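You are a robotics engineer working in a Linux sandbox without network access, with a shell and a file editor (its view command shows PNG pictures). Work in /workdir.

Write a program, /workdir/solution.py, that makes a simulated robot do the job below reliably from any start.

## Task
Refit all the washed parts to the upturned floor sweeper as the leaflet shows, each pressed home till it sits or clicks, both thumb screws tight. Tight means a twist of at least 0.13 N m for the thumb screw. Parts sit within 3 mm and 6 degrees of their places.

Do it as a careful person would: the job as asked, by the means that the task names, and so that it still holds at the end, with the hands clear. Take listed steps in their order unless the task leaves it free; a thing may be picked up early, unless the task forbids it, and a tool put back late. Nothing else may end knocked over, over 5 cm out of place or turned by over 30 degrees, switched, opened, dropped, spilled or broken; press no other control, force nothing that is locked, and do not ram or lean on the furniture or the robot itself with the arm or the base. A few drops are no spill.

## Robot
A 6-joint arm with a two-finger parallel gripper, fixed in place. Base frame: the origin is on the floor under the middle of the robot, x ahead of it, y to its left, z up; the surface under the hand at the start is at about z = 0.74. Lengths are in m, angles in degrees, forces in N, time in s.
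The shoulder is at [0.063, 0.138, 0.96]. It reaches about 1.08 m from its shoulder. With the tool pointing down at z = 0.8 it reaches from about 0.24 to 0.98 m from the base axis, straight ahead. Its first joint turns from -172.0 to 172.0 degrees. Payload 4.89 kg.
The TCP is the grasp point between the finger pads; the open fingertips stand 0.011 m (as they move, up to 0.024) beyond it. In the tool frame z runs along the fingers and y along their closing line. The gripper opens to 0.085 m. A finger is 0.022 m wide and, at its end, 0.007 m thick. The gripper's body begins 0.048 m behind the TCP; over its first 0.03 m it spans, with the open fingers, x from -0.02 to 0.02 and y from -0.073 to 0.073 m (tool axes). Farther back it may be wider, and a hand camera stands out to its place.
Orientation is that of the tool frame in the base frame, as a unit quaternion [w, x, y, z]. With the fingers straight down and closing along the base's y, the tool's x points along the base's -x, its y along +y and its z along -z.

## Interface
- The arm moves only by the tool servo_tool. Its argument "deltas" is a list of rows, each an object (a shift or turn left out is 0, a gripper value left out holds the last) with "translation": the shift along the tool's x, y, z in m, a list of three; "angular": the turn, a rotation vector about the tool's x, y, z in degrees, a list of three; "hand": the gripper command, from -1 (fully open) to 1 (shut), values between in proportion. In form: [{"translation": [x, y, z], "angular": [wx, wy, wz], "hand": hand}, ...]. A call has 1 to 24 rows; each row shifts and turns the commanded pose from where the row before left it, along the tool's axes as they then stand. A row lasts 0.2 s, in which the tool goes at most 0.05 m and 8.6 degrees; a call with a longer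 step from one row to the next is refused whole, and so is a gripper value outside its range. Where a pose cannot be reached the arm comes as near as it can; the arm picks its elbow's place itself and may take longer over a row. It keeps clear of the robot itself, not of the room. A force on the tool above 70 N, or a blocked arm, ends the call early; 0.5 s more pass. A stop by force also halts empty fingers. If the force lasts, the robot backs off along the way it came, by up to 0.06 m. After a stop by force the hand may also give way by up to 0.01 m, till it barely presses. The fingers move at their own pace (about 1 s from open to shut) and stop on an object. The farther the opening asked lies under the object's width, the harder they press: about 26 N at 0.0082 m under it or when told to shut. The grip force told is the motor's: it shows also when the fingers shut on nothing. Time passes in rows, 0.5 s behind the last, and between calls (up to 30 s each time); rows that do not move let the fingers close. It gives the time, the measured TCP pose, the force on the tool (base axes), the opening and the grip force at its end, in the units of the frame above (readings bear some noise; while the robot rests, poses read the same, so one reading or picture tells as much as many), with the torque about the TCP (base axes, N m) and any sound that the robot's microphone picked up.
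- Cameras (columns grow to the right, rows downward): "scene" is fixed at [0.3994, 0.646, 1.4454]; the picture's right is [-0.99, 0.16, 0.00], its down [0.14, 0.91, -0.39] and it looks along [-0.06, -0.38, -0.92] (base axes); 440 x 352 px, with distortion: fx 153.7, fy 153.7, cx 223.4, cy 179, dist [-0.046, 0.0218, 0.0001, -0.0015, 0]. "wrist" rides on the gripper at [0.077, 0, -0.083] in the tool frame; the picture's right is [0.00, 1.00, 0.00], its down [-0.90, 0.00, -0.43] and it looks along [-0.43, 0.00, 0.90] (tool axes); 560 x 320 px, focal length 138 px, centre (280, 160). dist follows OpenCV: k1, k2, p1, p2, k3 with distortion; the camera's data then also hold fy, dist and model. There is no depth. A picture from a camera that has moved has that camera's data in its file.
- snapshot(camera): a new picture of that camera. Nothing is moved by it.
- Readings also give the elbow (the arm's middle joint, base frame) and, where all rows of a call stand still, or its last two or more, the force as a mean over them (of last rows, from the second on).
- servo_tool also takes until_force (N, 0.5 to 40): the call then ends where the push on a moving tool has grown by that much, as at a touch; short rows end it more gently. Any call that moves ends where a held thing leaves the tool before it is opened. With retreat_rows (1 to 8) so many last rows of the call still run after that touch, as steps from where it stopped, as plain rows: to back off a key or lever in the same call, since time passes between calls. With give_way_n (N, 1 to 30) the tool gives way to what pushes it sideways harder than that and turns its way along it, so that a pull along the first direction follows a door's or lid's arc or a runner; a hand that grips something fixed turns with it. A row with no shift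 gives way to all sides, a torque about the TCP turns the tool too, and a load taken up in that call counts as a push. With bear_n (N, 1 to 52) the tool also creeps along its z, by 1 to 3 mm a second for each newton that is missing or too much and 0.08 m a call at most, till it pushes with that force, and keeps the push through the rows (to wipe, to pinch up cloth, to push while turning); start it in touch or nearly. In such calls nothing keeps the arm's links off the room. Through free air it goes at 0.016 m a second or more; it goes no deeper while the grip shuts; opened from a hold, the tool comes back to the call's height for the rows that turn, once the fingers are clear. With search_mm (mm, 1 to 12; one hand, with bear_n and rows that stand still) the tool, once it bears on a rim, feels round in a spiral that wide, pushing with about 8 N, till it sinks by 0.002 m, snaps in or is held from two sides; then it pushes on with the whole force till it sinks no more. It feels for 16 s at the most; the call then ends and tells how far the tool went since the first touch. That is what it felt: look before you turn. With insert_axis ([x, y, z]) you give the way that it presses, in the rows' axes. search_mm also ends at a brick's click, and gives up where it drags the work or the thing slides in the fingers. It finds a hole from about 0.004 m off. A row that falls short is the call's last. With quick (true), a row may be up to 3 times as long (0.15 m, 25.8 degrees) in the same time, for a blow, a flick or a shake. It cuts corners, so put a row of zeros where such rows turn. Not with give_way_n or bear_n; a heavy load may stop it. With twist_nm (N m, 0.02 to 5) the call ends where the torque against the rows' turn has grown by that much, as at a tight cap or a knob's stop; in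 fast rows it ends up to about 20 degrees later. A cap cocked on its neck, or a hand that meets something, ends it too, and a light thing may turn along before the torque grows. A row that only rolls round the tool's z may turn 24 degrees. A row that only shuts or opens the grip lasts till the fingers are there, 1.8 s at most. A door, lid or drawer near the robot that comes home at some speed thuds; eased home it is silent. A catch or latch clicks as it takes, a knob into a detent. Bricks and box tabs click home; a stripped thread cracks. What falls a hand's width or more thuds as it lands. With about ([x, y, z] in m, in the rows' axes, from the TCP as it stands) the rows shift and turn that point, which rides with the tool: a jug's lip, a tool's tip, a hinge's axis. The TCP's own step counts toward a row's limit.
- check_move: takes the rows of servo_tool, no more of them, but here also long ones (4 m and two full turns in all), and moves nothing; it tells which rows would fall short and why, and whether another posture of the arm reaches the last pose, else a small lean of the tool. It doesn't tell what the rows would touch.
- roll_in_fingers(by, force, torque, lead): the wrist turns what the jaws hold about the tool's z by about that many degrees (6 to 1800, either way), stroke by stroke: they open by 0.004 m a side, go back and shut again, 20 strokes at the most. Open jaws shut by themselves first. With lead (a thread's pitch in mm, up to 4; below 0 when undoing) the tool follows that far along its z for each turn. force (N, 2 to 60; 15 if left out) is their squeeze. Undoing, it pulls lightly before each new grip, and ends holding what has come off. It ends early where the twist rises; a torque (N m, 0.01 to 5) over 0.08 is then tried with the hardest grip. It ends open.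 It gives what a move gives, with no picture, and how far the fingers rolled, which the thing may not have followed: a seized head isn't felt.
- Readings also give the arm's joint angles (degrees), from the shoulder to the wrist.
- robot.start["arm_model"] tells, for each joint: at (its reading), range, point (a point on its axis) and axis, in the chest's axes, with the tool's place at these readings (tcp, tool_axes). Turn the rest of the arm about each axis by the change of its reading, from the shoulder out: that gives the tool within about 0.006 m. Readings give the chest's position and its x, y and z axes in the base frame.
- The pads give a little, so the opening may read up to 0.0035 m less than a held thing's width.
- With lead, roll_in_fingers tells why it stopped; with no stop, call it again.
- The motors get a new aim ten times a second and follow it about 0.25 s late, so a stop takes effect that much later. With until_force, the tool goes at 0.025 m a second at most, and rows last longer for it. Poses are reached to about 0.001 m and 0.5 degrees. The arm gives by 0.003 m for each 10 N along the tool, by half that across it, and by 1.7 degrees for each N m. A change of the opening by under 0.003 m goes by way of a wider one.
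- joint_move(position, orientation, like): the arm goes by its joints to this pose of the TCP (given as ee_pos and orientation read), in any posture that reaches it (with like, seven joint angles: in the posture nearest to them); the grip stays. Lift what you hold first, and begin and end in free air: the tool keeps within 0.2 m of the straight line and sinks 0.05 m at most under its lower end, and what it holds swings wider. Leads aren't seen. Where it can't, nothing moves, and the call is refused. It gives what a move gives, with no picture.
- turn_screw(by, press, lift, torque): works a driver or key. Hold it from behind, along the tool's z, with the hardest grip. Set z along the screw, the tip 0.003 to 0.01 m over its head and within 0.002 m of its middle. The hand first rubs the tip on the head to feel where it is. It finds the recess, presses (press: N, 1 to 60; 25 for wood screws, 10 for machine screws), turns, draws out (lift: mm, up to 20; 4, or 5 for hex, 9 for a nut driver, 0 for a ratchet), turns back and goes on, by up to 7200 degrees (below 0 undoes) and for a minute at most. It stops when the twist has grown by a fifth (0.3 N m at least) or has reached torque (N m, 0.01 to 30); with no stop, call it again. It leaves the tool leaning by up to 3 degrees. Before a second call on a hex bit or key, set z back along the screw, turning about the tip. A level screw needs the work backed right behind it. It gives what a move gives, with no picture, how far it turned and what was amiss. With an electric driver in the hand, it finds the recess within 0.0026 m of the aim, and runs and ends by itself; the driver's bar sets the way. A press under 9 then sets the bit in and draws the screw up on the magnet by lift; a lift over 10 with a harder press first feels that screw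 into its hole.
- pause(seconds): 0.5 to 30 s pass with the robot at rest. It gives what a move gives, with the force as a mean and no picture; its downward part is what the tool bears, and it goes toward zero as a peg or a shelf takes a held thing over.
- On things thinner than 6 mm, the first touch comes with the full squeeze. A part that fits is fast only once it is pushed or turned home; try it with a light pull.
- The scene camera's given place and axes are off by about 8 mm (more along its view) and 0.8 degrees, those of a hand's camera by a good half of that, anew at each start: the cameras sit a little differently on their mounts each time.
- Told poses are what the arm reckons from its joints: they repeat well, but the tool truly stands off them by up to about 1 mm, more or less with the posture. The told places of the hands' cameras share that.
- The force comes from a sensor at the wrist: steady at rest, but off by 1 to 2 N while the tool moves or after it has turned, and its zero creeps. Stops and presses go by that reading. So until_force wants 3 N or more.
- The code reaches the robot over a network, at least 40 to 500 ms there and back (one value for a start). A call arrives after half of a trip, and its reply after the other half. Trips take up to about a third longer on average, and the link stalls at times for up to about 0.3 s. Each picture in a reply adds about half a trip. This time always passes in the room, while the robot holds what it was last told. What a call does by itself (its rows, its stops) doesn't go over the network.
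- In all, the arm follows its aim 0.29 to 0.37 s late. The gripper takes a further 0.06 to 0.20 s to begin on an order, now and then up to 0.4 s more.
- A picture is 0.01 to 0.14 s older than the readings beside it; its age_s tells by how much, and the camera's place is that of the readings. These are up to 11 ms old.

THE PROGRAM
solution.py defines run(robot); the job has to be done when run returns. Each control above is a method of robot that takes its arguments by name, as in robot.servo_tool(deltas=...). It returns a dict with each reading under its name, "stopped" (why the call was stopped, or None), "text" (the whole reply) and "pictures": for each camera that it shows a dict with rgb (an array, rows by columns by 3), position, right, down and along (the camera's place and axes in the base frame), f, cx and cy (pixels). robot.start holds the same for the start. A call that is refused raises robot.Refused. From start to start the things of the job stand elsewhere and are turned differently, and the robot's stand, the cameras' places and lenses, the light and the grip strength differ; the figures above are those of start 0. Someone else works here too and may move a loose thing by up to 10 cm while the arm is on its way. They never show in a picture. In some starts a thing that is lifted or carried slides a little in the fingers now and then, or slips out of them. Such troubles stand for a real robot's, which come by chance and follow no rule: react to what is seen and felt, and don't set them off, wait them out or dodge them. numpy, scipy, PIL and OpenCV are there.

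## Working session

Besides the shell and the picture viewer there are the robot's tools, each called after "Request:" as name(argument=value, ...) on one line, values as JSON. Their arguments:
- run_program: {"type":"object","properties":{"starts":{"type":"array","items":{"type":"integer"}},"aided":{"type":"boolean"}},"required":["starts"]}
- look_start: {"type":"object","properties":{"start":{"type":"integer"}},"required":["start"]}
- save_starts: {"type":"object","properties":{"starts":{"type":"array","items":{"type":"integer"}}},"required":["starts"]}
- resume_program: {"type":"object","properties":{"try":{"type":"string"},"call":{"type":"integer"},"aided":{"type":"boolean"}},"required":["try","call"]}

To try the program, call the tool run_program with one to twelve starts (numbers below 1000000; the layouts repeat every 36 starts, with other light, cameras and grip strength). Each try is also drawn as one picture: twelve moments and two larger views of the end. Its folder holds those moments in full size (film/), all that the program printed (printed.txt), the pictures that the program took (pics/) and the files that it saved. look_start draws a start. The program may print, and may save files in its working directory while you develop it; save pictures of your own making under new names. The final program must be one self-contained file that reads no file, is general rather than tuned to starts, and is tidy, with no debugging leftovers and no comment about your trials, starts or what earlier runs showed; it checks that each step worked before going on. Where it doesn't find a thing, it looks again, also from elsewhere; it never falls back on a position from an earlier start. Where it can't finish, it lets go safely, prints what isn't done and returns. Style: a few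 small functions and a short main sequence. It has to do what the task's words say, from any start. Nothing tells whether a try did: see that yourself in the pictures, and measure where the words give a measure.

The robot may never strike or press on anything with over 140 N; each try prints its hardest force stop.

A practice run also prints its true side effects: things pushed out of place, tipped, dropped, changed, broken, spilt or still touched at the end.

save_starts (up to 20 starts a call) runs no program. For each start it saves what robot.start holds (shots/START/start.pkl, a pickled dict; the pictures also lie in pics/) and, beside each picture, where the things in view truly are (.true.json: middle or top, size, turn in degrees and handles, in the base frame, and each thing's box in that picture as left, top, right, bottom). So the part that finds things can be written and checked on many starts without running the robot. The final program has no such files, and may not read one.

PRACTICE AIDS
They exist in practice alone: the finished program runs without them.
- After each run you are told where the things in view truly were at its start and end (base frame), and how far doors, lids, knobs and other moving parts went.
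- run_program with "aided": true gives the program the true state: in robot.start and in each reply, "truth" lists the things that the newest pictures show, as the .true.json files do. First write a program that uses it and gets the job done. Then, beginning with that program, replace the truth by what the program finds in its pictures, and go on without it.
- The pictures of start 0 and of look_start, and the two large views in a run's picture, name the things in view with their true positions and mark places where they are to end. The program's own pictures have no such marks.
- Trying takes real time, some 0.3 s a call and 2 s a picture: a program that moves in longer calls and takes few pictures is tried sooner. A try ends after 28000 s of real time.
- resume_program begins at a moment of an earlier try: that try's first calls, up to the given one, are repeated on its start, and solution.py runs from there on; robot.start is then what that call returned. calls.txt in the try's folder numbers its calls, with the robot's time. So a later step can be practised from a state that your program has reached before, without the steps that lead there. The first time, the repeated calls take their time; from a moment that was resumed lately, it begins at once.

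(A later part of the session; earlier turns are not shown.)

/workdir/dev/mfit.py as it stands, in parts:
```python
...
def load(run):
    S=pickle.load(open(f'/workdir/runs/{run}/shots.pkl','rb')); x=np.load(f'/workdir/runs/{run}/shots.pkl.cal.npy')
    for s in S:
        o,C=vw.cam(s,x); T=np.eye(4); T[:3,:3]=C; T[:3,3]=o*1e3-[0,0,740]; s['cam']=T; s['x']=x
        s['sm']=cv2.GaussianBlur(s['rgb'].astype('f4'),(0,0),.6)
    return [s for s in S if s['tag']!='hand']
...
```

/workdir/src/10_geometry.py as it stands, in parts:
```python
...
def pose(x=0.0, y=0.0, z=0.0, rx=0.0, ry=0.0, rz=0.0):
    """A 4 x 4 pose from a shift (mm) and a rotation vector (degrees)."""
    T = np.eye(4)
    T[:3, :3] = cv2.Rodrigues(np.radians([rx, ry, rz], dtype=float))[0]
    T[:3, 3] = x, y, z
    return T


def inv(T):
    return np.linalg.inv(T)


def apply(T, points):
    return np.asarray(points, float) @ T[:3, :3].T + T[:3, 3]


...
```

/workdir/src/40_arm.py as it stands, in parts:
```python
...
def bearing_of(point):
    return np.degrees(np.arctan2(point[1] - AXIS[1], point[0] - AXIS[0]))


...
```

```bash
cd /workdir && cat dev/x1.py dev/log.py dev/lib.py dev/t_survey.py build.sh lg show py; ls runs; ls runs/011_start2 | head -30; head -c 3000 runs/011_start2/printed.txt
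```

```text
TN={'bearing':'roller bearing','roller':'brush roller','battery':'battery pack','cover':'battery cover','filter':'pleated filter','wheel':'wheel unit','brush':'corner brush','screw':'thumb screw','guard':'roller guard','wiper':'wiper strip','caster':'front caster','cup':'dust cup','lid':'dust cup lid'}
def truth(bench,kind,T):
    ts=[t for t in bench.arm.robot.truth or [] if t['name']==TN[kind]]
    if ts:
        t=min(ts,key=lambda t:norm(np.array(t['centre'])*1000-T[:3,3]))
        log('   TRUTH rel',apply(inv(T),np.array(t['centre'])*1000),'yaw',wrap(t['yaw']-yaw_of(T),180),'tilt',t['tilt'],'foot',t['foot_top_z'][0]*1000-802)
def install(bench,step):
    kind=step.kind; arm=bench.arm; log('=====',step)
    part=min((p for p in bench.parts if p.kind==kind and not p.fitted),key=lambda p:norm(p.centre-AXIS))
    for _ in range(3):
        grip,place=choose(bench,part,step)
        bench.travel(shifted(part.T@grip.tool,z=55),85)
        vs=[arm.look()]
        if kind in('roller','screw'): arm.go(arm.aim@pose(-70,0,0)); vs.append(arm.look())
        seen=bench.check(kind,part.T,vs,but=part)
        log('close',seen.score,vec(inv(part.T)@seen.T)); truth(bench,kind,seen.T)
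        if seen.score>SURE.get(kind,.7): part.T=seen.T; break
        bench.parts.remove(part); v2=bench.look_from(*part.T[:2,3],200,13)
        bench.spot(Plan(vs+[v2],pose(*part.T[:3,3]),220,220,bench.fixtures()),[kind],ATTITUDES[:1]); part=bench.parts[-1]
        if part.kind!=kind: raise Trouble('lost')
    if kind=='roller': choose(bench,part,step)
    tool=part.T@grip.tool
    arm.go(shifted(tool,z=40),grip.width+10)
    arm.feel(tool,6,5)
    arm.grip(0)
    pads=pose(z=tip_depth(grip.width)-BITE)
    d=vec(inv(arm.T@pads)@tool@pads); log('in hand vs plan',d)
    bench.held,bench.in_hand=part,pads@pose(d[0],0,d[2],0,d[4],0)@inv(grip.tool@pads)
    arm.go(shifted(arm.aim,z=HOVER),step=20)
    bench.travel(shifted(bench.sweeper@place@inv(bench.in_hand),z=step.entry+12))
    if arm.opening<grip.width-12 or arm.opening<.8: raise Trouble('slipped')
    v=arm.look()
    P,share=fit_edges(part.shape,arm.T@bench.in_hand,[v],(5,.3,4,.05,6,.3),(6,4,2,1.5),pivot=arm.T@pads)
    log('loose',share,vec(inv(arm.T@pads)@P@inv(bench.in_hand)@pads))
    P2,share2=fit_edges(part.shape,arm.T@bench.in_hand,[v],(.5,.3,.05,.05,.05,.3),(3,2,1.5),pivot=arm.T@pads)
    log('tight',share2,vec(inv(arm.T@pads)@P2@inv(bench.in_hand)@pads))
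    if share<share2+.15: P=P2
    truth(bench,kind,P)
    bench.track(v,[(part.shape,P)])
    goal=bench.sweeper@place; hold=inv(P)@arm.T
    end=next(h for h in np.arange(1.5,60,.5) if grip.room(bench,part,shifted(goal@hold,z=h),4)>.3)
    log('end',end)
    arm.go(shifted(goal@hold,z=step.entry+3)); log('off',vec(inv(goal)@arm.T@inv(hold)))
    st=arm.feel(shifted(goal@hold,z=end),5,2); off=vec(inv(goal)@arm.T@inv(hold)); log('off',off)
    if st and off[2]>end+2:
        arm.follow([arm.aim]*2,bear_n=10,search_mm=3); log('off',vec(inv(goal)@arm.T@inv(hold)))
    arm.grip(grip.width+4)
    bench.held=None; part.T=goal; part.fitted=True
    if kind=='screw':
        for _ in range(3):
            r=arm.read(arm.robot.roll_in_fingers(by=1800,force=20,torque=.18,lead=0.8)); log(r['text'][-150:].replace('\n','|')); arm.look(); truth(bench,kind,goal)
            if r['stopped']: break
    arm.go(shifted(arm.aim,z=40)); arm.look(); truth(bench,kind,goal)
    for x in step.presses:
        T=pose(*apply(bench.sweeper@pose(*step.place),(x,0,step.top)),rz=yaw_of(arm.aim@DOWN))@DOWN@pose(z=-tip_depth(0))
        arm.go(shifted(T,z=end+10),14 if kind=='bearing' else 0); arm.grip(14 if kind=='bearing' else 0)
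        arm.feel(shifted(T,z=-12),20); log('touch',arm.T[2,3]-T[2,3])
        arm.go(shifted(T,z=35))
    if kind in('brush','cover','roller','guard','filter','wiper','battery'): arm.look(); truth(bench,kind,goal)
def run(robot):
    bench=Bench(Spy(robot)); bench.find_sweeper(); bench.survey(); log('missing',bench.missing())
    for step in STEPS:
        try: install(bench,step)
        except (Trouble,ValueError) as e:
            log('TROUBLE',e); bench.arm.look(); break
import pickle,time,os
np.set_printoptions(precision=2,suppress=True,linewidth=200)
def vec(T): return np.r_[T[:3,3],turn_of(T)]
_LOG=open('log.txt','a') if 'runs' in os.getcwd() else None
def log(*a):
    print(*[round(float(x),2) if isinstance(x,(float,np.floating)) else x for x in a],file=_LOG,flush=True)
class Spy:
    def __init__(s,robot): s.r=robot; s.start=robot.start; s.Refused=robot.Refused; s.n=0; s.t0=time.time(); s.last=robot.start; s.truth=robot.start.get('truth')
    def __getattr__(s,name):
        def f(**k):
            r=getattr(s.r,name)(**k); s.n+=1
            if name=='snapshot':
                s.truth=r.get('truth')
                pickle.dump(dict(pic=r['pictures'][k['camera']],truth=s.truth,last={a:b for a,b in s.last.items() if a not in('pictures','truth')}),open(f'v{s.n:03d}.pkl','wb')); log(f'  #{s.n} snap t={time.time()-s.t0:.0f}')
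            else:
                s.last=r
                extra={a:b for a,b in r.items() if a not in('stopped','text','clock','ee_pos','orientation','force','moment','grip_width','gripper_force','joint angles','elbow','pictures','truth','chest position','chest axes') and not a.startswith(('joints allow','stop','mean force'))}
                log(f'  #{s.n}',name[:5],len(k.get('deltas',())),{a:(np.round(b,2).tolist()) for a,b in k.items() if a!='deltas'} or '','p',np.array(r['ee_pos'])*1000,'F',np.array(r['force']).round(1),'w',round(r['grip_width']*1000,1),'g',r['gripper_force'],(r['stopped'] or '').split('; the commanded')[0].replace('stopped in row ','STOP').replace(': the force on the tool changed by as much as was asked',''),extra or '')
            return r
        return f
import glob,pickle,sys,json,time,os
src='\n\n'.join(open(f).read() for f in sorted(glob.glob('/workdir/src/*.py')))
open('/workdir/tmp/_all.py','w').write(src)
exec(compile(src,'/workdir/tmp/_all.py','exec'))
np.set_printoptions(precision=2,suppress=True,linewidth=170)
NAMES={'roller bearing':'bearing','brush roller':'roller','battery pack':'battery','battery cover':'cover','pleated filter':'filter','wheel unit':'wheel','corner brush':'brush','thumb screw':'screw','roller guard':'guard','wiper strip':'wiper','front caster':'caster','dust cup':'cup','dust cup lid':'lid'}
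def vec(T): return np.r_[T[:3,3],turn_of(T)]
def mkview(d,mount):
    t=d['told']
    v=View(dict(rgb=d['rgb'],right=t[:3,0],down=t[:3,1],along=t[:3,2],position=t[:3,3]/1000,f=d['f'],cx=280,cy=160),mount,d['tool'],d.get('opening',85.))
    v.tag=d.get('tag'); v.truth=d.get('truth'); return v
def true_pose(t):
    k=NAMES.get(t['name'])
    if k is None or t['tilt']>4: return k,None
    c=np.array(t['centre'])*1000
    T=pose(c[0],c[1],c[2] if k=='roller' else t['foot_top_z'][0]*1000,rz=t['yaw'])
    if k=='brush': T=T@pose(y=6)
    return k,T
def surveys():
    for f in sorted(glob.glob('/workdir/runs/009_*/survey.pkl')):
        d=pickle.load(open(f,'rb')); d['name']=f.split('/')[-2]; L=Lens(); L.mount=d['mount']; d['lens']=L; d['views']=[mkview(v,L) for v in d['views']]; L.tint=tint_of(d['body'],d['views'][:6])
        yield d
def log(*a):
    if os.environ.get('V'): print(*[round(float(x),2) if isinstance(x,(float,np.floating)) else x for x in a])
import re
def runview(run,n,lens):
    d=pickle.load(open(f'{run}/v{n:03d}.pkl','rb')); r=d['last']; w,x,y,z=r['orientation']
    T=pose(*1000*np.array(r['ee_pos']),*Rotation.from_quat([x,y,z,w]).as_rotvec(degrees=True))
    v=View(d['pic'],lens,T,r['grip_width']*1000); v.truth=d['truth']; v.n=n; return v
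def runcal(run):
    l=[l for l in open(run+'/log.txt') if l.startswith('sweeper')][-1]
    a=[np.array(x.split(),float) for x in re.findall(r'\[([^]]*)\]',l)]
    L=Lens(); L.mount=pose(*a[1]); B=pose(*a[0]); L.tint=a[2] if len(a)>2 else tint_of(B,[runview(run,n,L) for n in (2,6,8,10,12)]); return L,B
def mosaic(ims,n,out='/workdir/tmp/a.png'):
    ims=list(ims)+[np.zeros_like(ims[0])]*(-len(ims)%n)
    cv2.imwrite(out,np.vstack([np.hstack(ims[i:i+n]) for i in range(0,len(ims),n)]))
def crop(v,c=(280,160),w=110,h=80,k=3,gamma=.7,pts=()):
    im=(255*(v.rgb/255.)**gamma).astype('u1')[...,::-1]
    M=np.array([[k,0,(w-c[0])*k],[0,k,(h-c[1])*k]],float)
    im=cv2.warpAffine(im,M,(int(2*w*k),int(2*h*k)),flags=cv2.INTER_CUBIC)
    for P,col in pts:
        for q in P@M[:,:2].T+M[:,2]:
            if 0<=q[0]<im.shape[1]-1 and 0<=q[1]<im.shape[0]-1: im[int(q[1]+.5),int(q[0]+.5)]=col
    cv2.putText(im,str(getattr(v,'n','')),(3,14),0,.5,(0,255,255)); return im
from dev.lib import *
def log(*a): pass
for n,d in enumerate(surveys()):
    if n%2!=int(sys.argv[1]): continue
    V=d['views']; body=d['body']; t=time.time()
    b=Bench.__new__(Bench); b.parts=[]; b.outline=None; b.sweeper=body; b.leaflet=d['leaf']; b.table=pose(*body[:3,3],rz=bearing_of(body[:3,3])-90)
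    plan=Plan(V,b.table@pose(y=90),660,400,b.fixtures())
    b.spot(plan, [kind for kind in b.missing() if kind not in ('screw', 'tray')], ATTITUDES[:1])
    b.spot(plan,['tray'],ATTITUDES[:1]); b.spot(plan, b.missing(), ATTITUDES)
    print(d['name'],round(time.time()-t),b.missing(),[(p.kind,round(p.score,2),p.T[2,2].round(1),(inv(b.table)@p.T)[:2,3].round()) for p in b.parts if p.T[2,2]<.9 or p.kind=='tray' or p.score<.75])
#!/bin/bash
# usage: build.sh [extra dev files]
cd /workdir; python3 - "$@" <<'P'
import glob,sys
open('solution.py','w').write('\n\n\n'.join(open(f).read().strip('\n') for f in sorted(glob.glob('src/*.py'))+sys.argv[1:])+'\n')
P
python3 -c "import ast;ast.parse(open('/workdir/solution.py').read())"
#!/bin/bash
# compact log
sed -E "s/\{'stopped in row [0-9]+': \"[^\"]*\"(, )?/{/; s/stopped in row ([0-9]+): the force on the tool changed by as much as was asked; the commanded pose now lies on the row's line, as far along as the tool got/STOP\1/; s/'mean force': \[[^]]*\]//; s/\{\}//; s/  +/ /g; s/\[ /[/g; s/ \]/]/g; s/'//g" $1/log.txt
#!/bin/bash
# show run n n n ...  (full frames)
cd /workdir; ./py - "$@" <<'P'
from dev.lib import *
L=Lens(); mosaic([crop(runview(sys.argv[1],int(n),L),w=280,h=160,k=1 if len(sys.argv)>4 else 1.5) for n in sys.argv[2:]],3 if len(sys.argv)>4 else len(sys.argv)-2)
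P
#!/bin/bash
PYTHONPATH=$PYTHONPATH:/workdir OMP_NUM_THREADS=1 OPENBLAS_NUM_THREADS=1 exec python3 "$@"
002_start1
004_start1
005_start1
006_start0
007_start8
008_start8
009_start11
009_start13
009_start15
009_start16
009_start18
009_start20
009_start23
009_start3
009_start30
009_start4
009_start44
009_start9
010_start0
011_start0
011_start2
calls.txt
film
film.png
log.txt
pics
printed.txt
solution.py
v002.pkl
v004.pkl
v006.pkl
v008.pkl
v010.pkl
v012.pkl
v016.pkl
v018.pkl
v021.pkl
v023.pkl
v025.pkl
v027.pkl
v030.pkl
v032.pkl
v034.pkl
v040.pkl
v045.pkl
v051.pkl
v057.pkl
v063.pkl
v070.pkl
v072.pkl
v079.pkl
```

```bash
cd /workdir && ./lg runs/011_start2 | grep -v "^ #" | head -150 | cut -c1-170
```

```text
sweeper 0.86 [395.35 452.45 801.71 -0.01 0. -45.11] [0.92 -1.02 -3.75 -0.55 -0.24 0.24] [0.99 1.01 1.]
found lid 1.68 [802.61 429.79 740. -0. 0. -75.83]
found battery 1.52 [199.48 768.74 740. 0. -0. -29.26]
found bearing 1.48 [255.35 806.74 740. 0. 0. -18.88]
found bearing 1.31 [271.54 863.91 740. 0. 0. -117.08]
found caster 1.24 [86.02 817.87 740. 0. 0. 56.55]
found cup 1.16 [571. 302.49 740. -0. 0. -42.64]
found guard 1.13 [554.88 118.5 740. 0. -0. -44.59]
found roller 1.08 [123.37 593.91 760.32 5.49 7.61 126.42]
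found wheel 1.07 [717.69 178.1 740. -0. -0. -136.78]
found wiper 1.03 [561.46 209.05 740. 0. -0. 122.46]
found wheel 1.02 [656.35 410.44 740. -0. -0. 49.95]
found cover 0.86 [222.92 624.33 740. 0. -0. -43.52]
found filter 0.81 [432.68 207.83 740. 0. -0. -64.91]
found filter 0.79 [-31.9 720.46 740. 0. -0. 58.77]
found brush 0.75 [712.98 330.66 740. -0. 0. -121.99]
found brush 0.71 [281.49 698.73 740. 0. -0. 40.55]
found tray 1.15 [124.22 594.46 740. 0. 0. -53.05]
found screw 1.25 [343.95 667.02 738.29 0.45 0.11 18.98]
missing [screw]
===== Step(kind=bearing, place=(-79.5, 16, -30), entry=12, top=28, presses=[3.5])
grip bearing 0.28 [3.5 0. 43.2 0. -0. 0.] [5.74 2.]
close 1.12 [0.06 0.33 -0. 0. -0. 1.18]
 TRUTH rel [0.78 -0.83 14.] yaw -0.3 tilt 0 foot -62.0
in hand vs plan [0.44 0.27 -0.3 -0.17 -0.32 -0.14]
loose 0.58 [0.13 0.12 1. -0. -4.54 0.02]
tight 0.27 [-0.06 0.11 -0. -0. -0. 0.02]
 TRUTH rel [-0.04 -0.05 15.19] yaw -0.2 tilt 0 foot -7.0
track 0.42 [-0.2 -0.69 -0. -0. -0. -0.16]
end 1.5
off [0.38 0.7 14.77 0.23 -0.04 -0.09]
off [1.09 0.43 1.75 0.07 -0.24 0.02]
 TRUTH rel [-0.21 0.02 14.29] yaw 0.27 tilt 0 foot -30.0
touch 0.5
===== Step(kind=bearing, place=(79.5, 16, -30), entry=12, top=28, presses=[-3.5])
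grip bearing 0.02 [3.5 -0. 43.2 0. -0. 180.] [19.5 2.]
close 1.07 [1.02 -0. 0. 0. 0. -2.22]
 TRUTH rel [0.03 -0.07 14.] yaw 0.3 tilt 0 foot -62.0
in hand vs plan [-0.09 0. -0.2 -0.1 -0.06 -0.03]
loose 0.51 [0.65 0.11 0.23 -0. 0.33 -0.]
tight 0.46 [0.49 0.1 0. -0. 0. -0.01]
 TRUTH rel [-0.53 -0.53 13.91] yaw 0.27 tilt 0 foot -8.0
track 0.9 [-0.26 1.01 -0. -0. 0. 0.23]
end 1.5
off [-0.24 -0.88 13.99 -0.03 -0.2 0.12]
off [-0.28 -0.48 11.3 0.03 -0.05 0.12]
off [-0.13 0.05 0.4 0.25 0.04 -0.14]
 TRUTH rel [-0.21 -0.12 14.3] yaw 0.03 tilt 0 foot -30.0
touch 0.31
===== Step(kind=roller, place=(0, 16, -12), entry=14, top=17, presses=[0])
grip roller 89.33 [-0. 0. 19.16 0. -0. 0.] [-3.91 1.33]
close 1.33 [-1.38 -1.63 -0.09 0.35 1.64 -0.21]
 TRUTH rel [0.25 1.68 1.79] yaw 0.65 tilt 0 foot -57.0
grip roller 88.04 [-0. 0. 19.16 0. -0. 0.] [-3.88 1.33]
in hand vs plan [-0.25 -0.1 3.14 -0. 0.18 0.16]
loose 0.46 [0.59 -0.05 -2.45 0. 0.68 -0.01]
tight 0.33 [0.23 -0.08 -0. 0. 0. -0.03]
 TRUTH rel [0.61 -0.24 2.6] yaw 0.0 tilt 2 foot -2.0
track 0.89 [0.19 -0.76 0.01 -0. 0. -0.12]
end 1.5
off [-0.37 -0.45 17.4 -0.18 -0.27 0.15]
off [-0.01 -0.09 1.4 -0.18 -0.27 -0.36]
 TRUTH rel [-0.43 4.38 0.29] yaw 0.15 tilt 0 foot -29.0
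touch -0.4
 TRUTH rel [-0.43 4.38 0.29] yaw 0.15 tilt 0 foot -29.0
===== Step(kind=guard, place=(0, 16, -8), entry=8, top=26, presses=[-82, 82])
grip guard 30.34 [-0. 0. 21.97 0. -0. 0.] [-1.02 2.49]
close 1.07 [0.43 -1.14 -0. 0. -0. -0.03]
 TRUTH rel [0.71 0.15 13.] yaw -0.38 tilt 0 foot -62.0
in hand vs plan [-0.13 -1.14 0.14 -0. -0. -0.16]
loose 0.26 [0.08 0.12 1.39 0. 0.62 0.11]
tight 0.25 [-0.06 0.06 0. 0. 0. 0.08]
 TRUTH rel [0.37 0.08 13.3] yaw -0.15 tilt 0 foot 12.0
track 0.82 [0.27 3.67 -0. -0. 0. 0.1]
end 2.0
off [0.17 -0.15 10.59 0.01 -0. 0.2]
off [-0.11 -0.44 2.29 0.01 -0. 0.2]
 TRUTH rel [0.75 -0.71 14.3] yaw 0.05 tilt 0 foot -7.0
touch 0.1
touch 0.21
 TRUTH rel [0.04 -0.01 13.3] yaw 0.05 tilt 0 foot -8.0
===== Step(kind=wiper, place=(0, 63, -9), entry=9, top=26, presses=[0])
grip wiper 0.02 [0. -0. 38.25 0. -0. 180.] [7.92 5.92]
close 1.3 [-0.79 -0.38 -0. 0. -0. 0.12]
 TRUTH rel [0.46 -0.06 13.] yaw 0.41 tilt 0 foot -62.0
in hand vs plan [0.39 -0.09 -0.25 0.21 0.15 0.28]
loose 0.45 [0.34 0.1 0.45 -0. -0.28 0.07]
tight 0.49 [0.1 0.11 0. -0. 0. 0.08]
 TRUTH rel [0.13 0.33 13.1] yaw 0.11 tilt 0 foot 12.0
track 0.51 [-0.3 -0.01 -0. 0. -0. -0.08]
end 1.5
off [-0.17 -0.42 12.61 -0.01 -0.14 0.02]
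off [-0.24 0.07 2.11 -0.01 -0.14 0.02]
 TRUTH rel [-0.22 0.33 15.31] yaw 0.13 tilt 0 foot -7.0
touch 1.01
 TRUTH rel [-0.22 0.33 14.31] yaw 0.13 tilt 0 foot -8.0
===== Step(kind=cup, place=(0, 102, -32), entry=32, top=30, presses=[0])
grip cup 0.02 [-0. 0. 53.88 0. -0. 0.] [25. 12.]
close 0.91 [0.93 -0.34 -0. 0. 0. -0.72]
 TRUTH rel [-0.6 -0.03 22.] yaw 0.36 tilt 0 foot -62.0
in hand vs plan [-0.69 0.35 0.12 0.11 -0.04 -0.07]
loose 0.37 [-1.18 -0.06 0.97 -0. 4.31 -0.06]
tight 0.46 [0.64 0.07 0. -0. 0. 0.02]
 TRUTH rel [0.02 0.14 22.2] yaw 0.05 tilt 1 foot 11.0
track 0.52 [-0.26 0.04 0. -0. -0. 0.22]
end 10.0
off [-0.07 -0.43 34.91 -0.24 -0.02 -0.15]
off [0.07 -0.01 10.31 -0.24 -0.02 -0.15]
 TRUTH rel [0.79 0.23 23.31] yaw -0.09 tilt 0 foot -31.0
touch 0.32
===== Step(kind=battery, place=(0, -62, -25), entry=25, top=37, presses=[0])
grip battery 0.02 [0. -0. 47.83 0. -0. 180.] [25. 17.]
close 1.6 [0.48 -0.22 0. -0. 0. 0.23]
 TRUTH rel [0.33 -0.17 18.] yaw 0.04 tilt 0 foot -62.0
in hand vs plan [-0.3 0.15 -0.63 -0.33 0.09 -0.15]
loose 0.67 [1.2 0.22 -0.96 0. -1.31 0.]
tight 0.61 [0.51 0.17 0. 0. -0. 0.04]
 TRUTH rel [-0.2 0.57 18.2] yaw -0.3 tilt 0 foot 12.0
track 0.46 [0.27 -0.34 0. -0. 0. -0.13]
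end 1.5
off [0.7 -0.13 28.17 0.16 0.11 -0.18]
off [-0. -0.56 1.47 0.16 0.11 -0.18]
 TRUTH rel [-0.38 -0.53 17.28] yaw 0.03 tilt 0 foot -26.0
touch -1.21
 TRUTH rel [-0.38 -0.53 17.28] yaw 0.03 tilt 0 foot -26.0
===== Step(kind=filter, place=(-26.75, 102, -29), entry=41, top=35, presses=[0])
grip filter 0.02 [-0. -0. 47.35 0. -0. 90.] [23. 19.]
close 0.83 [0.52 -4.8 -0. 0. -0. 0.69]
 TRUTH rel [0.48 0.26 17.] yaw -0.78 tilt 0 foot -62.0
in hand vs plan [-0.29 -0.39 -0.45 0.09 0.14 -0.02]
loose 0.75 [-0.69 0.02 0.03 -0. -0.2 0.]
tight 0.77 [-0.61 0. -0. -0. -0. 0.01]
 TRUTH rel [0.14 -0.36 17.4] yaw 0.08 tilt 0 foot 22.0
track 0.47 [-0.37 0.53 -0.01 0. 0. 0.]
end 1.5
off [0.44 0.04 43.02 -0. -0.3 -0.06]
off [0.2 0.14 1.52 -0.14 0.25 -0.05]
 TRUTH rel [0.55 0.03 19.32] yaw 0.03 tilt 0 foot -28.0
touch 1.02
 TRUTH rel [0.55 0.03 19.32] yaw 0.03 tilt 0 foot -28.0
===== Step(kind=filter, place=(26.75, 102, -29), entry=41, top=35, presses=[0])
grip filter 0.02 [-0. -0. 47.35 0. -0. 90.] [23. 19.]
close 0.86 [-2.04 -0.57 -0. 0. 0. -0.06]
 TRUTH rel [-0.48 3.84 17.] yaw 0.29 tilt 0 foot -62.0
in hand vs plan [-0.22 0.22 -0.75 -0.03 -0.11 -0.03]
loose 0.65 [-2.07 0.22 -0.65 -0. -1.46 0.06]
tight 0.25 [-1.56 0.15 -0.01 -0. -0. 0.03]
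 TRUTH rel [-0.16 0.25 16.74] yaw 0.03 tilt 0 foot 22.0
track 0.44 [0.18 -0.03 -0.01 -0. -0. 0.01]
end 1.5
```

View /workdir/runs/011_start2/film.png

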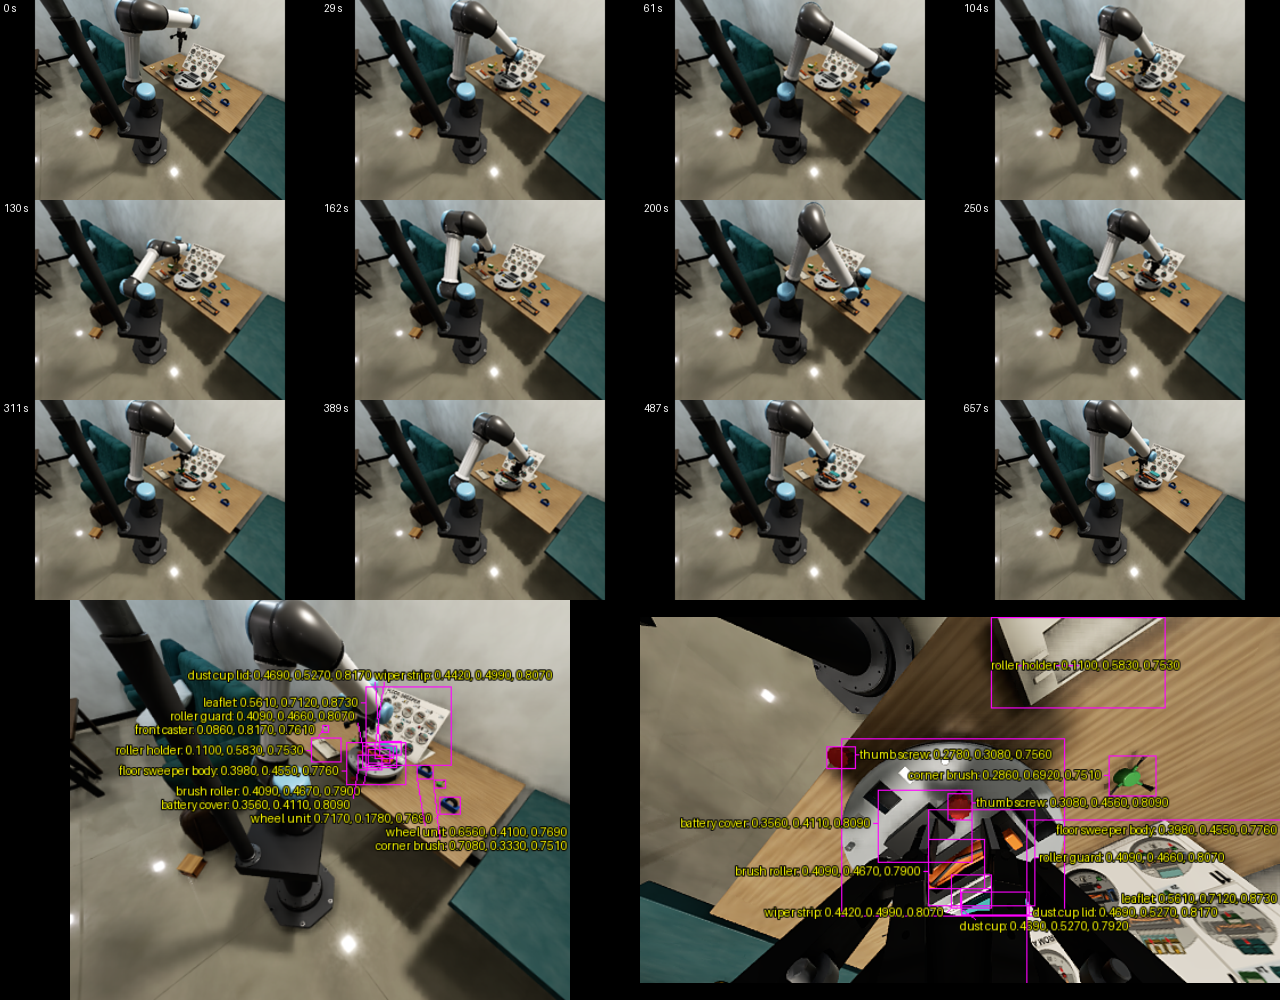

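```bash
cd /workdir && ls shots/0 shots/0/pics && cat > tmp/lay.py <<'E'
from dev.lib import *
im=np.full((900,1500,3),255,np.uint8)
col={'bearing':(0,200,200),'roller':(0,120,255),'battery':(0,160,0),'cover':(60,60,60),'filter':(0,220,255),'wheel':(255,0,0),'brush':(0,255,0),'screw':(0,0,255),'guard':(0,0,0),'wiper':(160,160,160),'caster':(120,0,120),'cup':(160,160,0),'lid':(255,255,0)}
for s in range(36):
    ts={}
    for f in glob.glob(f'shots/{s}/pics/*.true.json')+glob.glob(f'shots/{s}/*.true.json'):
        d=json.load(open(f)); d=d if isinstance(d,list) else d.get('things',d)
        for t in d: ts[(t['name'],tuple(t['centre']))]=t
    b=[t for t in ts.values() if 'body' in t['name']][0]; c=np.array(b['centre'])*1000
    F=pose(c[0],c[1],0,rz=bearing_of(c)-90)
    for t in ts.values():
        p=apply(inv(F),np.array(t['centre'])*1000); k=NAMES.get(t['name'])
        q=(int(750+p[0]),int(600-p[1]))
        if k: cv2.circle(im,q,3,col[k],-1)
        if k and (p[1]<-150 or abs(p[0])<170 or abs(p[0])>520 or p[1]>350): cv2.putText(im,f'{s}{k[:2]}',q,0,.35,(0,0,0))
        if t['name']=='leaflet': cv2.drawMarker(im,q,(255,0,255),0,8)
cv2.circle(im,(750,600),148,(0,0,0))
for g in range(-700,701,100): cv2.putText(im,str(g),(750+g,890),0,.4,(0,0,0)); cv2.putText(im,str(g),(0,600-g),0,.4,(0,0,0))
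cv2.imwrite('tmp/a.png',im)
E
./py tmp/lay.py
```

```text
shots/0:
pics
start.pkl

shots/0/pics:
000_scene.json
000_scene.png
000_scene.true.json
000_wrist.json
000_wrist.png
000_wrist.true.json
```

View /workdir/tmp/a.png

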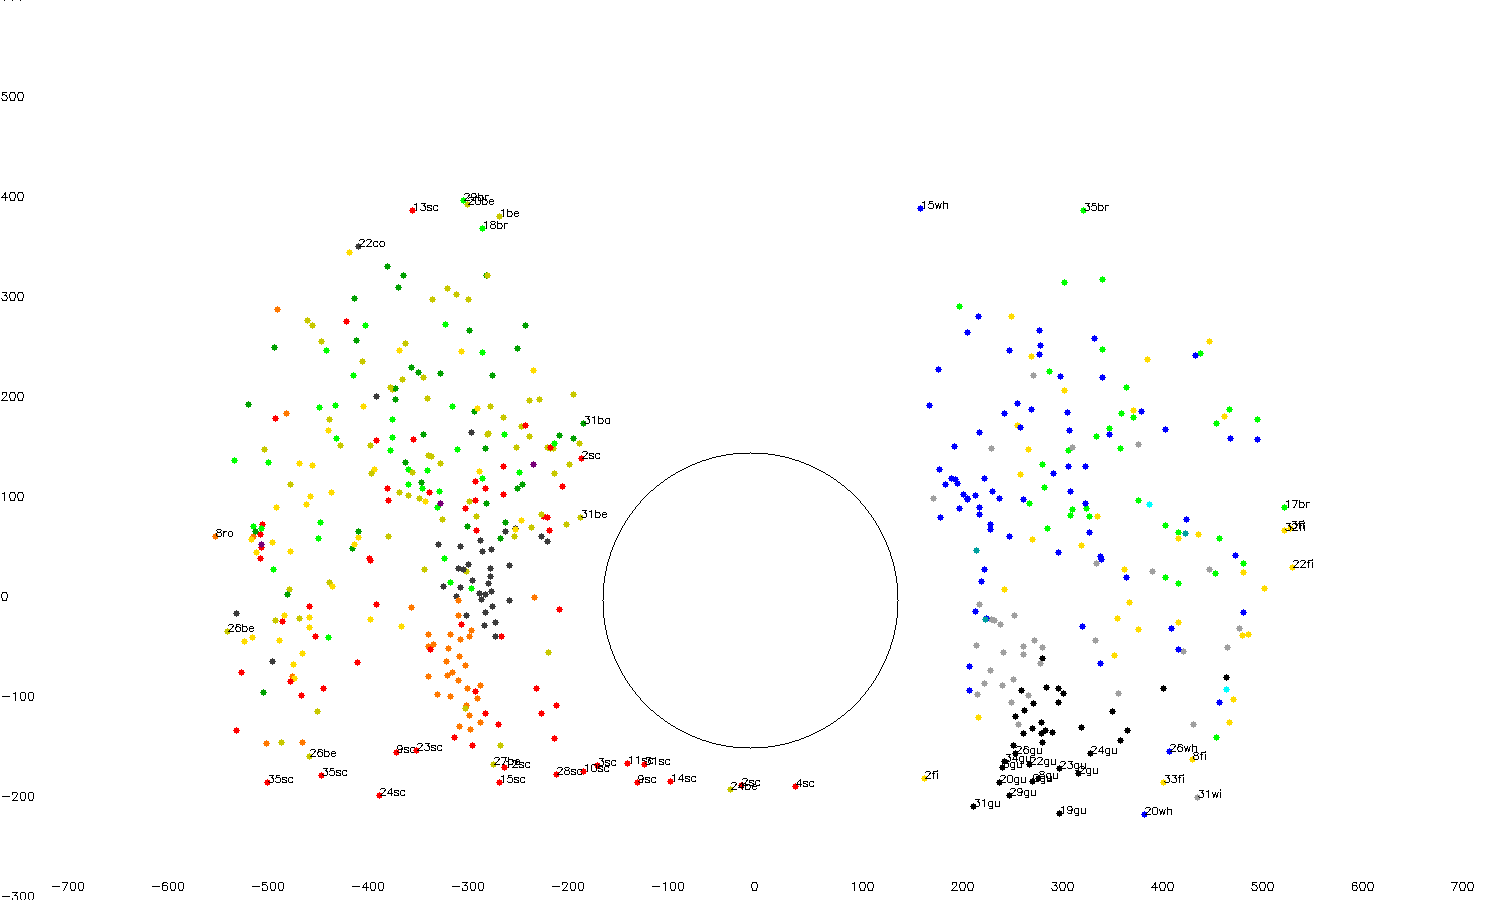

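```bash
cd /workdir && for r in 011_start0 011_start2; do echo "## $r"; ./lg runs/$r | grep -E "=====|heard|bear_n|^touch" | sed -E 's/Step\(kind=([a-z]*).*/\1/' | cut -c1-230; done; ./lg runs/011_start0 | grep -A22 "kind=cup" | tail -12;  ./lg runs/011_start0 | grep -A36 "kind=cup" | tail -14 | cut -c1-150
```

```text
## 011_start0
===== bearing
 #43 servo 2 {bear_n: 10, search_mm: 3} p [352.3 514.5 814.2] F [4.1 5.7 7.5] w 27.9 g 25.6 {the tool went since the first touch: [-0.0003, -0.0023, 0.0001]}
touch 0.3
===== bearing
touch 0.71
===== roller
touch -0.41
===== guard
 #104 servo 10 {until_force: 20} p [348.2 518.9 844.1] F [0.4 0.6 1.4] w 0.0 g 15.5 STOP9 {heard: snap}
touch 0.19
touch 0.09
===== wiper
 #121 servo 2 p [440. 493.2 832.3] F [-0.2 -0.3 0.8] w 7.9 g 0.1 {heard: snap}
touch 0.89
===== cup
 #139 servo 2 {bear_n: 10, search_mm: 3} p [467.7 521.2 824.] F [-0.4 -1.9 0.9] w 49.9 g 25.4 STOP2: it sank and bears again, or is held from two sides {the tool went since the first touch: [-0.0001, -0.0004, -0.0076], heard: snap
touch 0.09
===== battery
touch -0.91
===== filter
 #175 servo 2 {bear_n: 10, search_mm: 3} p [449.1 540.3 821.1] F [-0.3 0.3 1.3] w 12.1 g 25.6 STOP2: it sank and bears again, or is held from two sides {the tool went since the first touch: [-0.0007, -0.0002, -0.0381]}
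touch 1.2
===== filter
touch 1.21
===== lid
 #212 servo 2 p [467.3 522. 836.2] F [-0.6 0. -0.3] w 53.9 g 0.1 {heard: snap}
touch 2.51
===== cover
 #229 servo 2 {bear_n: 10, search_mm: 3} p [351.1 405.4 826.2] F [-0.9 -1.1 0.4] w 44.9 g 25.9 STOP2: it sank and bears again, or is held from two sides {the tool went since the first touch: [0.0004, -0.0001, -0.0107]}
touch 0.01
===== screw
===== screw
===== caster
 #290 servo 2 {bear_n: 10, search_mm: 3} p [307.1 363.6 828.5] F [0.2 0.3 -0.2] w 29.9 g 26.0 STOP2: it sank and bears again, or is held from two sides {the tool went since the first touch: [0.0005, 0.0002, -0.0102], heard: snap}
touch 2.82
===== wheel
 #313 servo 14 {until_force: 20} p [321.8 542.6 857.2] F [-0.6 0.5 2.8] w 0.0 g 15.7 STOP13 {heard: snap}
touch 1.31
===== wheel
 #326 servo 2 {bear_n: 10, search_mm: 3} p [492.2 371.3 819.3] F [1.9 0.3 5.8] w 75.2 g 26.6 {the tool went since the first touch: [0.0077, -0.0064, -0.0019]}
 #332 servo 12 {until_force: 20} p [487.4 374.6 856.8] F [0.3 -0.1 2.1] w 0.0 g 20.9 STOP11 {heard: snap}
touch 0.92
===== brush
 #349 servo 9 {until_force: 20} p [266.7 427.8 842.1] F [-1. -0.6 1.9] w 0.0 g 16.9 STOP8 {heard: snap}
touch 0.21
===== brush
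 #362 servo 2 {bear_n: 10, search_mm: 3} p [377.1 301.8 829.5] F [-0.3 -0.3 -0.1] w 23.5 g 25.8 STOP2: it sank and bears again, or is held from two sides {the tool went since the first touch: [-0.0017, -0.0014, -0.0097], heard: sn
touch 0.32
## 011_start2
===== bearing
touch 0.5
===== bearing
 #60 servo 2 {bear_n: 10, search_mm: 3} p [460.7 410.2 815.1] F [0.3 -0.4 0.9] w 28.1 g 22.7 STOP2: it sank and bears again, or is held from two sides {the tool went since the first touch: [-0.0003, 0.0, -0.0107]}
touch 0.31
===== roller
touch -0.4
===== guard
 #105 servo 9 {until_force: 20} p [351.4 524.5 843.9] F [-0.2 -0.4 1.2] w 0.0 g 17.4 STOP9 {heard: snap}
touch 0.1
touch 0.21
===== wiper
 #127 servo 9 {until_force: 20} p [442.5 500. 843.8] F [-0.1 -0.3 1.1] w 0.0 g 12.9 STOP8 {heard: snap}
touch 1.01
===== cup
 #140 servo 2 p [469.4 527.4 834.1] F [0.1 0.7 0.2] w 54.0 g 0.0 {heard: pop}
 #145 servo 12 {until_force: 20} p [469.1 527. 824.1] F [0. 0.6 0.8] w 0.0 g 12.7 STOP12 {heard: snap}
touch 0.32
===== battery
touch -1.21
===== filter
touch 1.02
===== filter
 #195 servo 2 {bear_n: 10, search_mm: 3} p [486.1 506.4 820.6] F [0. 0. 1.2] w 12.0 g 22.7 STOP2: it sank and bears again, or is held from two sides {the tool went since the first touch: [-0.0007, -0.0006, -0.0243]}
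touch 1.04
===== lid
 #220 servo 9 {until_force: 20} p [469.8 528.7 847.] F [0.6 0.2 0.7] w 0.0 g 13.2 STOP9 {heard: snap}
touch 1.24
===== cover
touch -0.09
===== screw
===== screw
 #136 snap t=197
loose 0.52 [-0.18 -0.25 0.43 0. -0.23 -0.09]
tight 0.52 [-0.17 -0.25 0. 0. -0. -0.09]
track 0.49 [0.15 -0.28 0. -0. -0. -0.06]
end 5.0
 #137 servo 2 p [467.4 521.5 858.4] F [0.7 -0.5 0.2] w 49.9 g 26.0 
off [0.63 -0.48 34.48 -0.06 -0.25 -0.35]
 #138 servo 16 {until_force: 5} p [467.3 521.4 853.4] F [-0.3 -0.5 -1.7] w 49.9 g 25.4 STOP6 
off [0.53 -0.38 29.48 -0.1 -0.14 -0.25]
 #139 servo 2 {bear_n: 10, search_mm: 3} p [467.7 521.2 824.] F [-0.4 -1.9 0.9] w 49.9 g 25.4 STOP2: it sank and bears again, or is held from two sides {the tool went since the first touch: [-0.0001, -0.0004, -0.0076], heard: snap, pop}
off [-0.01 0.01 0.08 0.47 -0.02 0.47]
 #140 servo 2 p [468.1 521.5 824.4] F [1.7 0.9 0.8] w 53.7 g 0.0 
 #141 servo 2 p [467.8 521.6 864.3] F [0.7 0. -1.9] w 53.9 g 0.0 
 #142 snap t=210
 #143 servo 2 p [467.7 521.1 838.2] F [0.2 -0.2 -0.8] w 0.0 g 21.6 
 #144 servo 2 p [467.7 521.1 838.3] F [-0.3 -0.2 -0.7] w 0.0 g 21.0 
 #145 servo 10 {until_force: 20} p [467.9 521.3 824.] F [-1. 0.3 1.7] w 0.0 g 15.6 STOP10 
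touch 0.09
 #146 servo 2 p [467.4 521. 857.9] F [0.3 -0.6 -0.3] w 0.0 g 21.0 
===== Step(kind=battery, place=(0, -62, -25), entry=25, top=37, presses=[0])
grip battery 0.0 [-0. 0. 47.83 0. -0. 0.] [25. 17.]
 #147 servo 11 p [212.1 678.3 842.1] F [0. 0.2 -0.2] w 85.1 g 0.0 
 #148 snap t=218
close 1.71 [0.16 -0.09 -0. -0. -0. -0.06]
 TRUTH rel [0.11 0.92 18.] yaw 0.35 tilt 0 foot -62.0
 #149 servo 2 p [212.1 678.4 827.7] F [-0.4 1.1 0.4] w 46.9 g 0.0 
```

```bash
cd /workdir && df -h . | tail -1; ./lg runs/011_start0 | sed -n '/kind=screw/,/kind=caster/p' | grep -E "roll_|TRUTH|^off" | cut -c1-220; cat > tmp/q.py <<'E'
from dev.lib import *
for s in (8,30,11,18,5,16,12,20,25,29):
    ts={}
    for f in glob.glob(f'shots/{s}/pics/*.true.json'):
        d=json.load(open(f)); d=d if isinstance(d,list) else d.get('things',d)
        for t in d: ts[(t['name'],tuple(t['centre']))]=t
    print(s,[(t['name'][-5:],t['tilt'],t['foot_top_z']) for t in ts.values() if t['name'] in('thumb screw','brush roller')])
d=pickle.load(open('runs/011_start2/v262.pkl','rb'))
print([t for t in d['truth'] if 'screw' in t['name'] or 'cover' in t['name']])
E
./py tmp/q.py
```

```text
/dev/vda        252G  2.0G   80G   3% /
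 TRUTH rel [-0.57 -0.25 17.42] yaw -89.64 tilt 0 foot -62.0
 TRUTH rel [-0.49 -0.34 17.72] yaw -89.35 tilt 1 foot 17.0
off [-0.31 -0.13 13.99 -0.04 0.21 -0.01]
off [-0.08 -0.1 1.69 -0.19 0.27 -0.01]
 #251 roll_ 0 {by: 1800, force: 20, torque: 0.18, lead: 0.8} p [305.2 451.2 840.8] F [0.9 -2.2 0.3] w 35.2 g 0.0 {fingers rolled: 1140.0, strokes: 7}
 TRUTH rel [-0.6 -0.44 16.21] yaw 31.79 tilt 0 foot -7.0
 #253 roll_ 0 {by: 1800, force: 20, torque: 0.18, lead: 0.8} p [305. 451.7 840.6] F [0.3 -1.9 0.1] w 35.2 g 0.1 {fingers rolled: 900.0, strokes: 6}
 TRUTH rel [-0.6 -0.44 14.21] yaw 30.79 tilt 0 foot -9.0
 #255 roll_ 0 {by: 1800, force: 20, torque: 0.18, lead: 0.8} p [305. 451.1 840.6] F [0.2 -1.7 0.1] w 35.2 g 0.0 the twist at the wrist rose to the torque asked for {fingers rolled: 125.0, strokes: 3}
 TRUTH rel [-0.6 -0.44 14.21] yaw 65.79 tilt 0 foot -9.0
 TRUTH rel [-0.6 -0.44 14.21] yaw 65.79 tilt 0 foot -9.0
 TRUTH rel [-0.1 0.88 17.61] yaw 9.48 tilt 0 foot -62.0
 TRUTH rel [-0.24 -0.49 18.] yaw 9.05 tilt 0 foot 17.0
off [-0.58 -0.21 13.61 -0.11 0.11 -0.27]
off [-0.51 0.01 1.41 -0.11 0.11 -0.02]
 #272 roll_ 0 {by: 1800, force: 20, torque: 0.18, lead: 0.8} p [394.6 359.8 840.1] F [0.1 -0.6 0.2] w 35.6 g 0.5 {fingers rolled: 970.0, strokes: 6}
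 TRUTH rel [-0.59 0.45 17.21] yaw -61.22 tilt 0 foot -6.0
 #274 roll_ 0 {by: 1800, force: 20, torque: 0.18, lead: 0.8} p [394.5 360.5 840.4] F [0.4 -0.7 -0.3] w 35.2 g 0.0 {fingers rolled: 900.0, strokes: 6}
 TRUTH rel [-1.29 -0.27 15.21] yaw -60.22 tilt 0 foot -8.0
 #276 roll_ 0 {by: 1800, force: 20, torque: 0.18, lead: 0.8} p [394.4 360. 840.4] F [-0.2 0.2 -0.6] w 35.2 g 0.1 the twist at the wrist rose to the torque asked for {fingers rolled: 301.0, strokes: 4}
 TRUTH rel [-1.29 -0.27 14.21] yaw -14.22 tilt 0 foot -9.0
 TRUTH rel [-1.29 -0.27 14.21] yaw -14.22 tilt 0 foot -9.0
8 [('oller', 60, [0.734, 0.78]), ('screw', 0, [0.744, 0.776]), ('screw', 91, [0.735, 0.768])]
30 [('oller', 60, [0.734, 0.78]), ('screw', 0, [0.74, 0.772]), ('screw', 91, [0.735, 0.769])]
11 [('oller', 0, [0.745, 0.779]), ('screw', 0, [0.74, 0.772]), ('screw', 180, [0.74, 0.772])]
18 [('oller', 0, [0.745, 0.779]), ('screw', 180, [0.74, 0.772]), ('screw', 0, [0.74, 0.772])]
5 [('oller', 96, [0.738, 0.775]), ('screw', 0, [0.74, 0.772]), ('screw', 0, [0.744, 0.776])]
16 [('oller', 3, [0.739, 0.782]), ('screw', 0, [0.74, 0.772]), ('screw', 0, [0.74, 0.772])]
12 [('oller', 24, [0.734, 0.779]), ('screw', 0, [0.74, 0.772]), ('screw', 0, [0.74, 0.772])]
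20 [('oller', 96, [0.738, 0.775]), ('screw', 0, [0.74, 0.772]), ('screw', 0, [0.74, 0.772])]
25 [('oller', 96, [0.738, 0.775])]
29 [('oller', 96, [0.738, 0.775]), ('screw', 0, [0.74, 0.772]), ('screw', 0, [0.74, 0.772])]
[{'name': 'battery cover', 'centre': [0.356, 0.411, 0.809], 'size': [0.148, 0.045, 0.015], 'yaw': 135.0, 'tilt': 0, 'foot_top_z': [0.802, 0.817]}, {'name': 'thumb screw', 'centre': [0.308, 0.456, 0.809], 'size': [0.024, 0.024, 0.032], 'yaw': -134.0, 'tilt': 0, 'foot_top_z': [0.793, 0.825]}, {'name': 'thumb screw', 'centre': [0.278, 0.308, 0.756], 'size': [0.024, 0.024, 0.032], 'yaw': 21.0, 'tilt': 0, 'foot_top_z': [0.74, 0.772]}]
```

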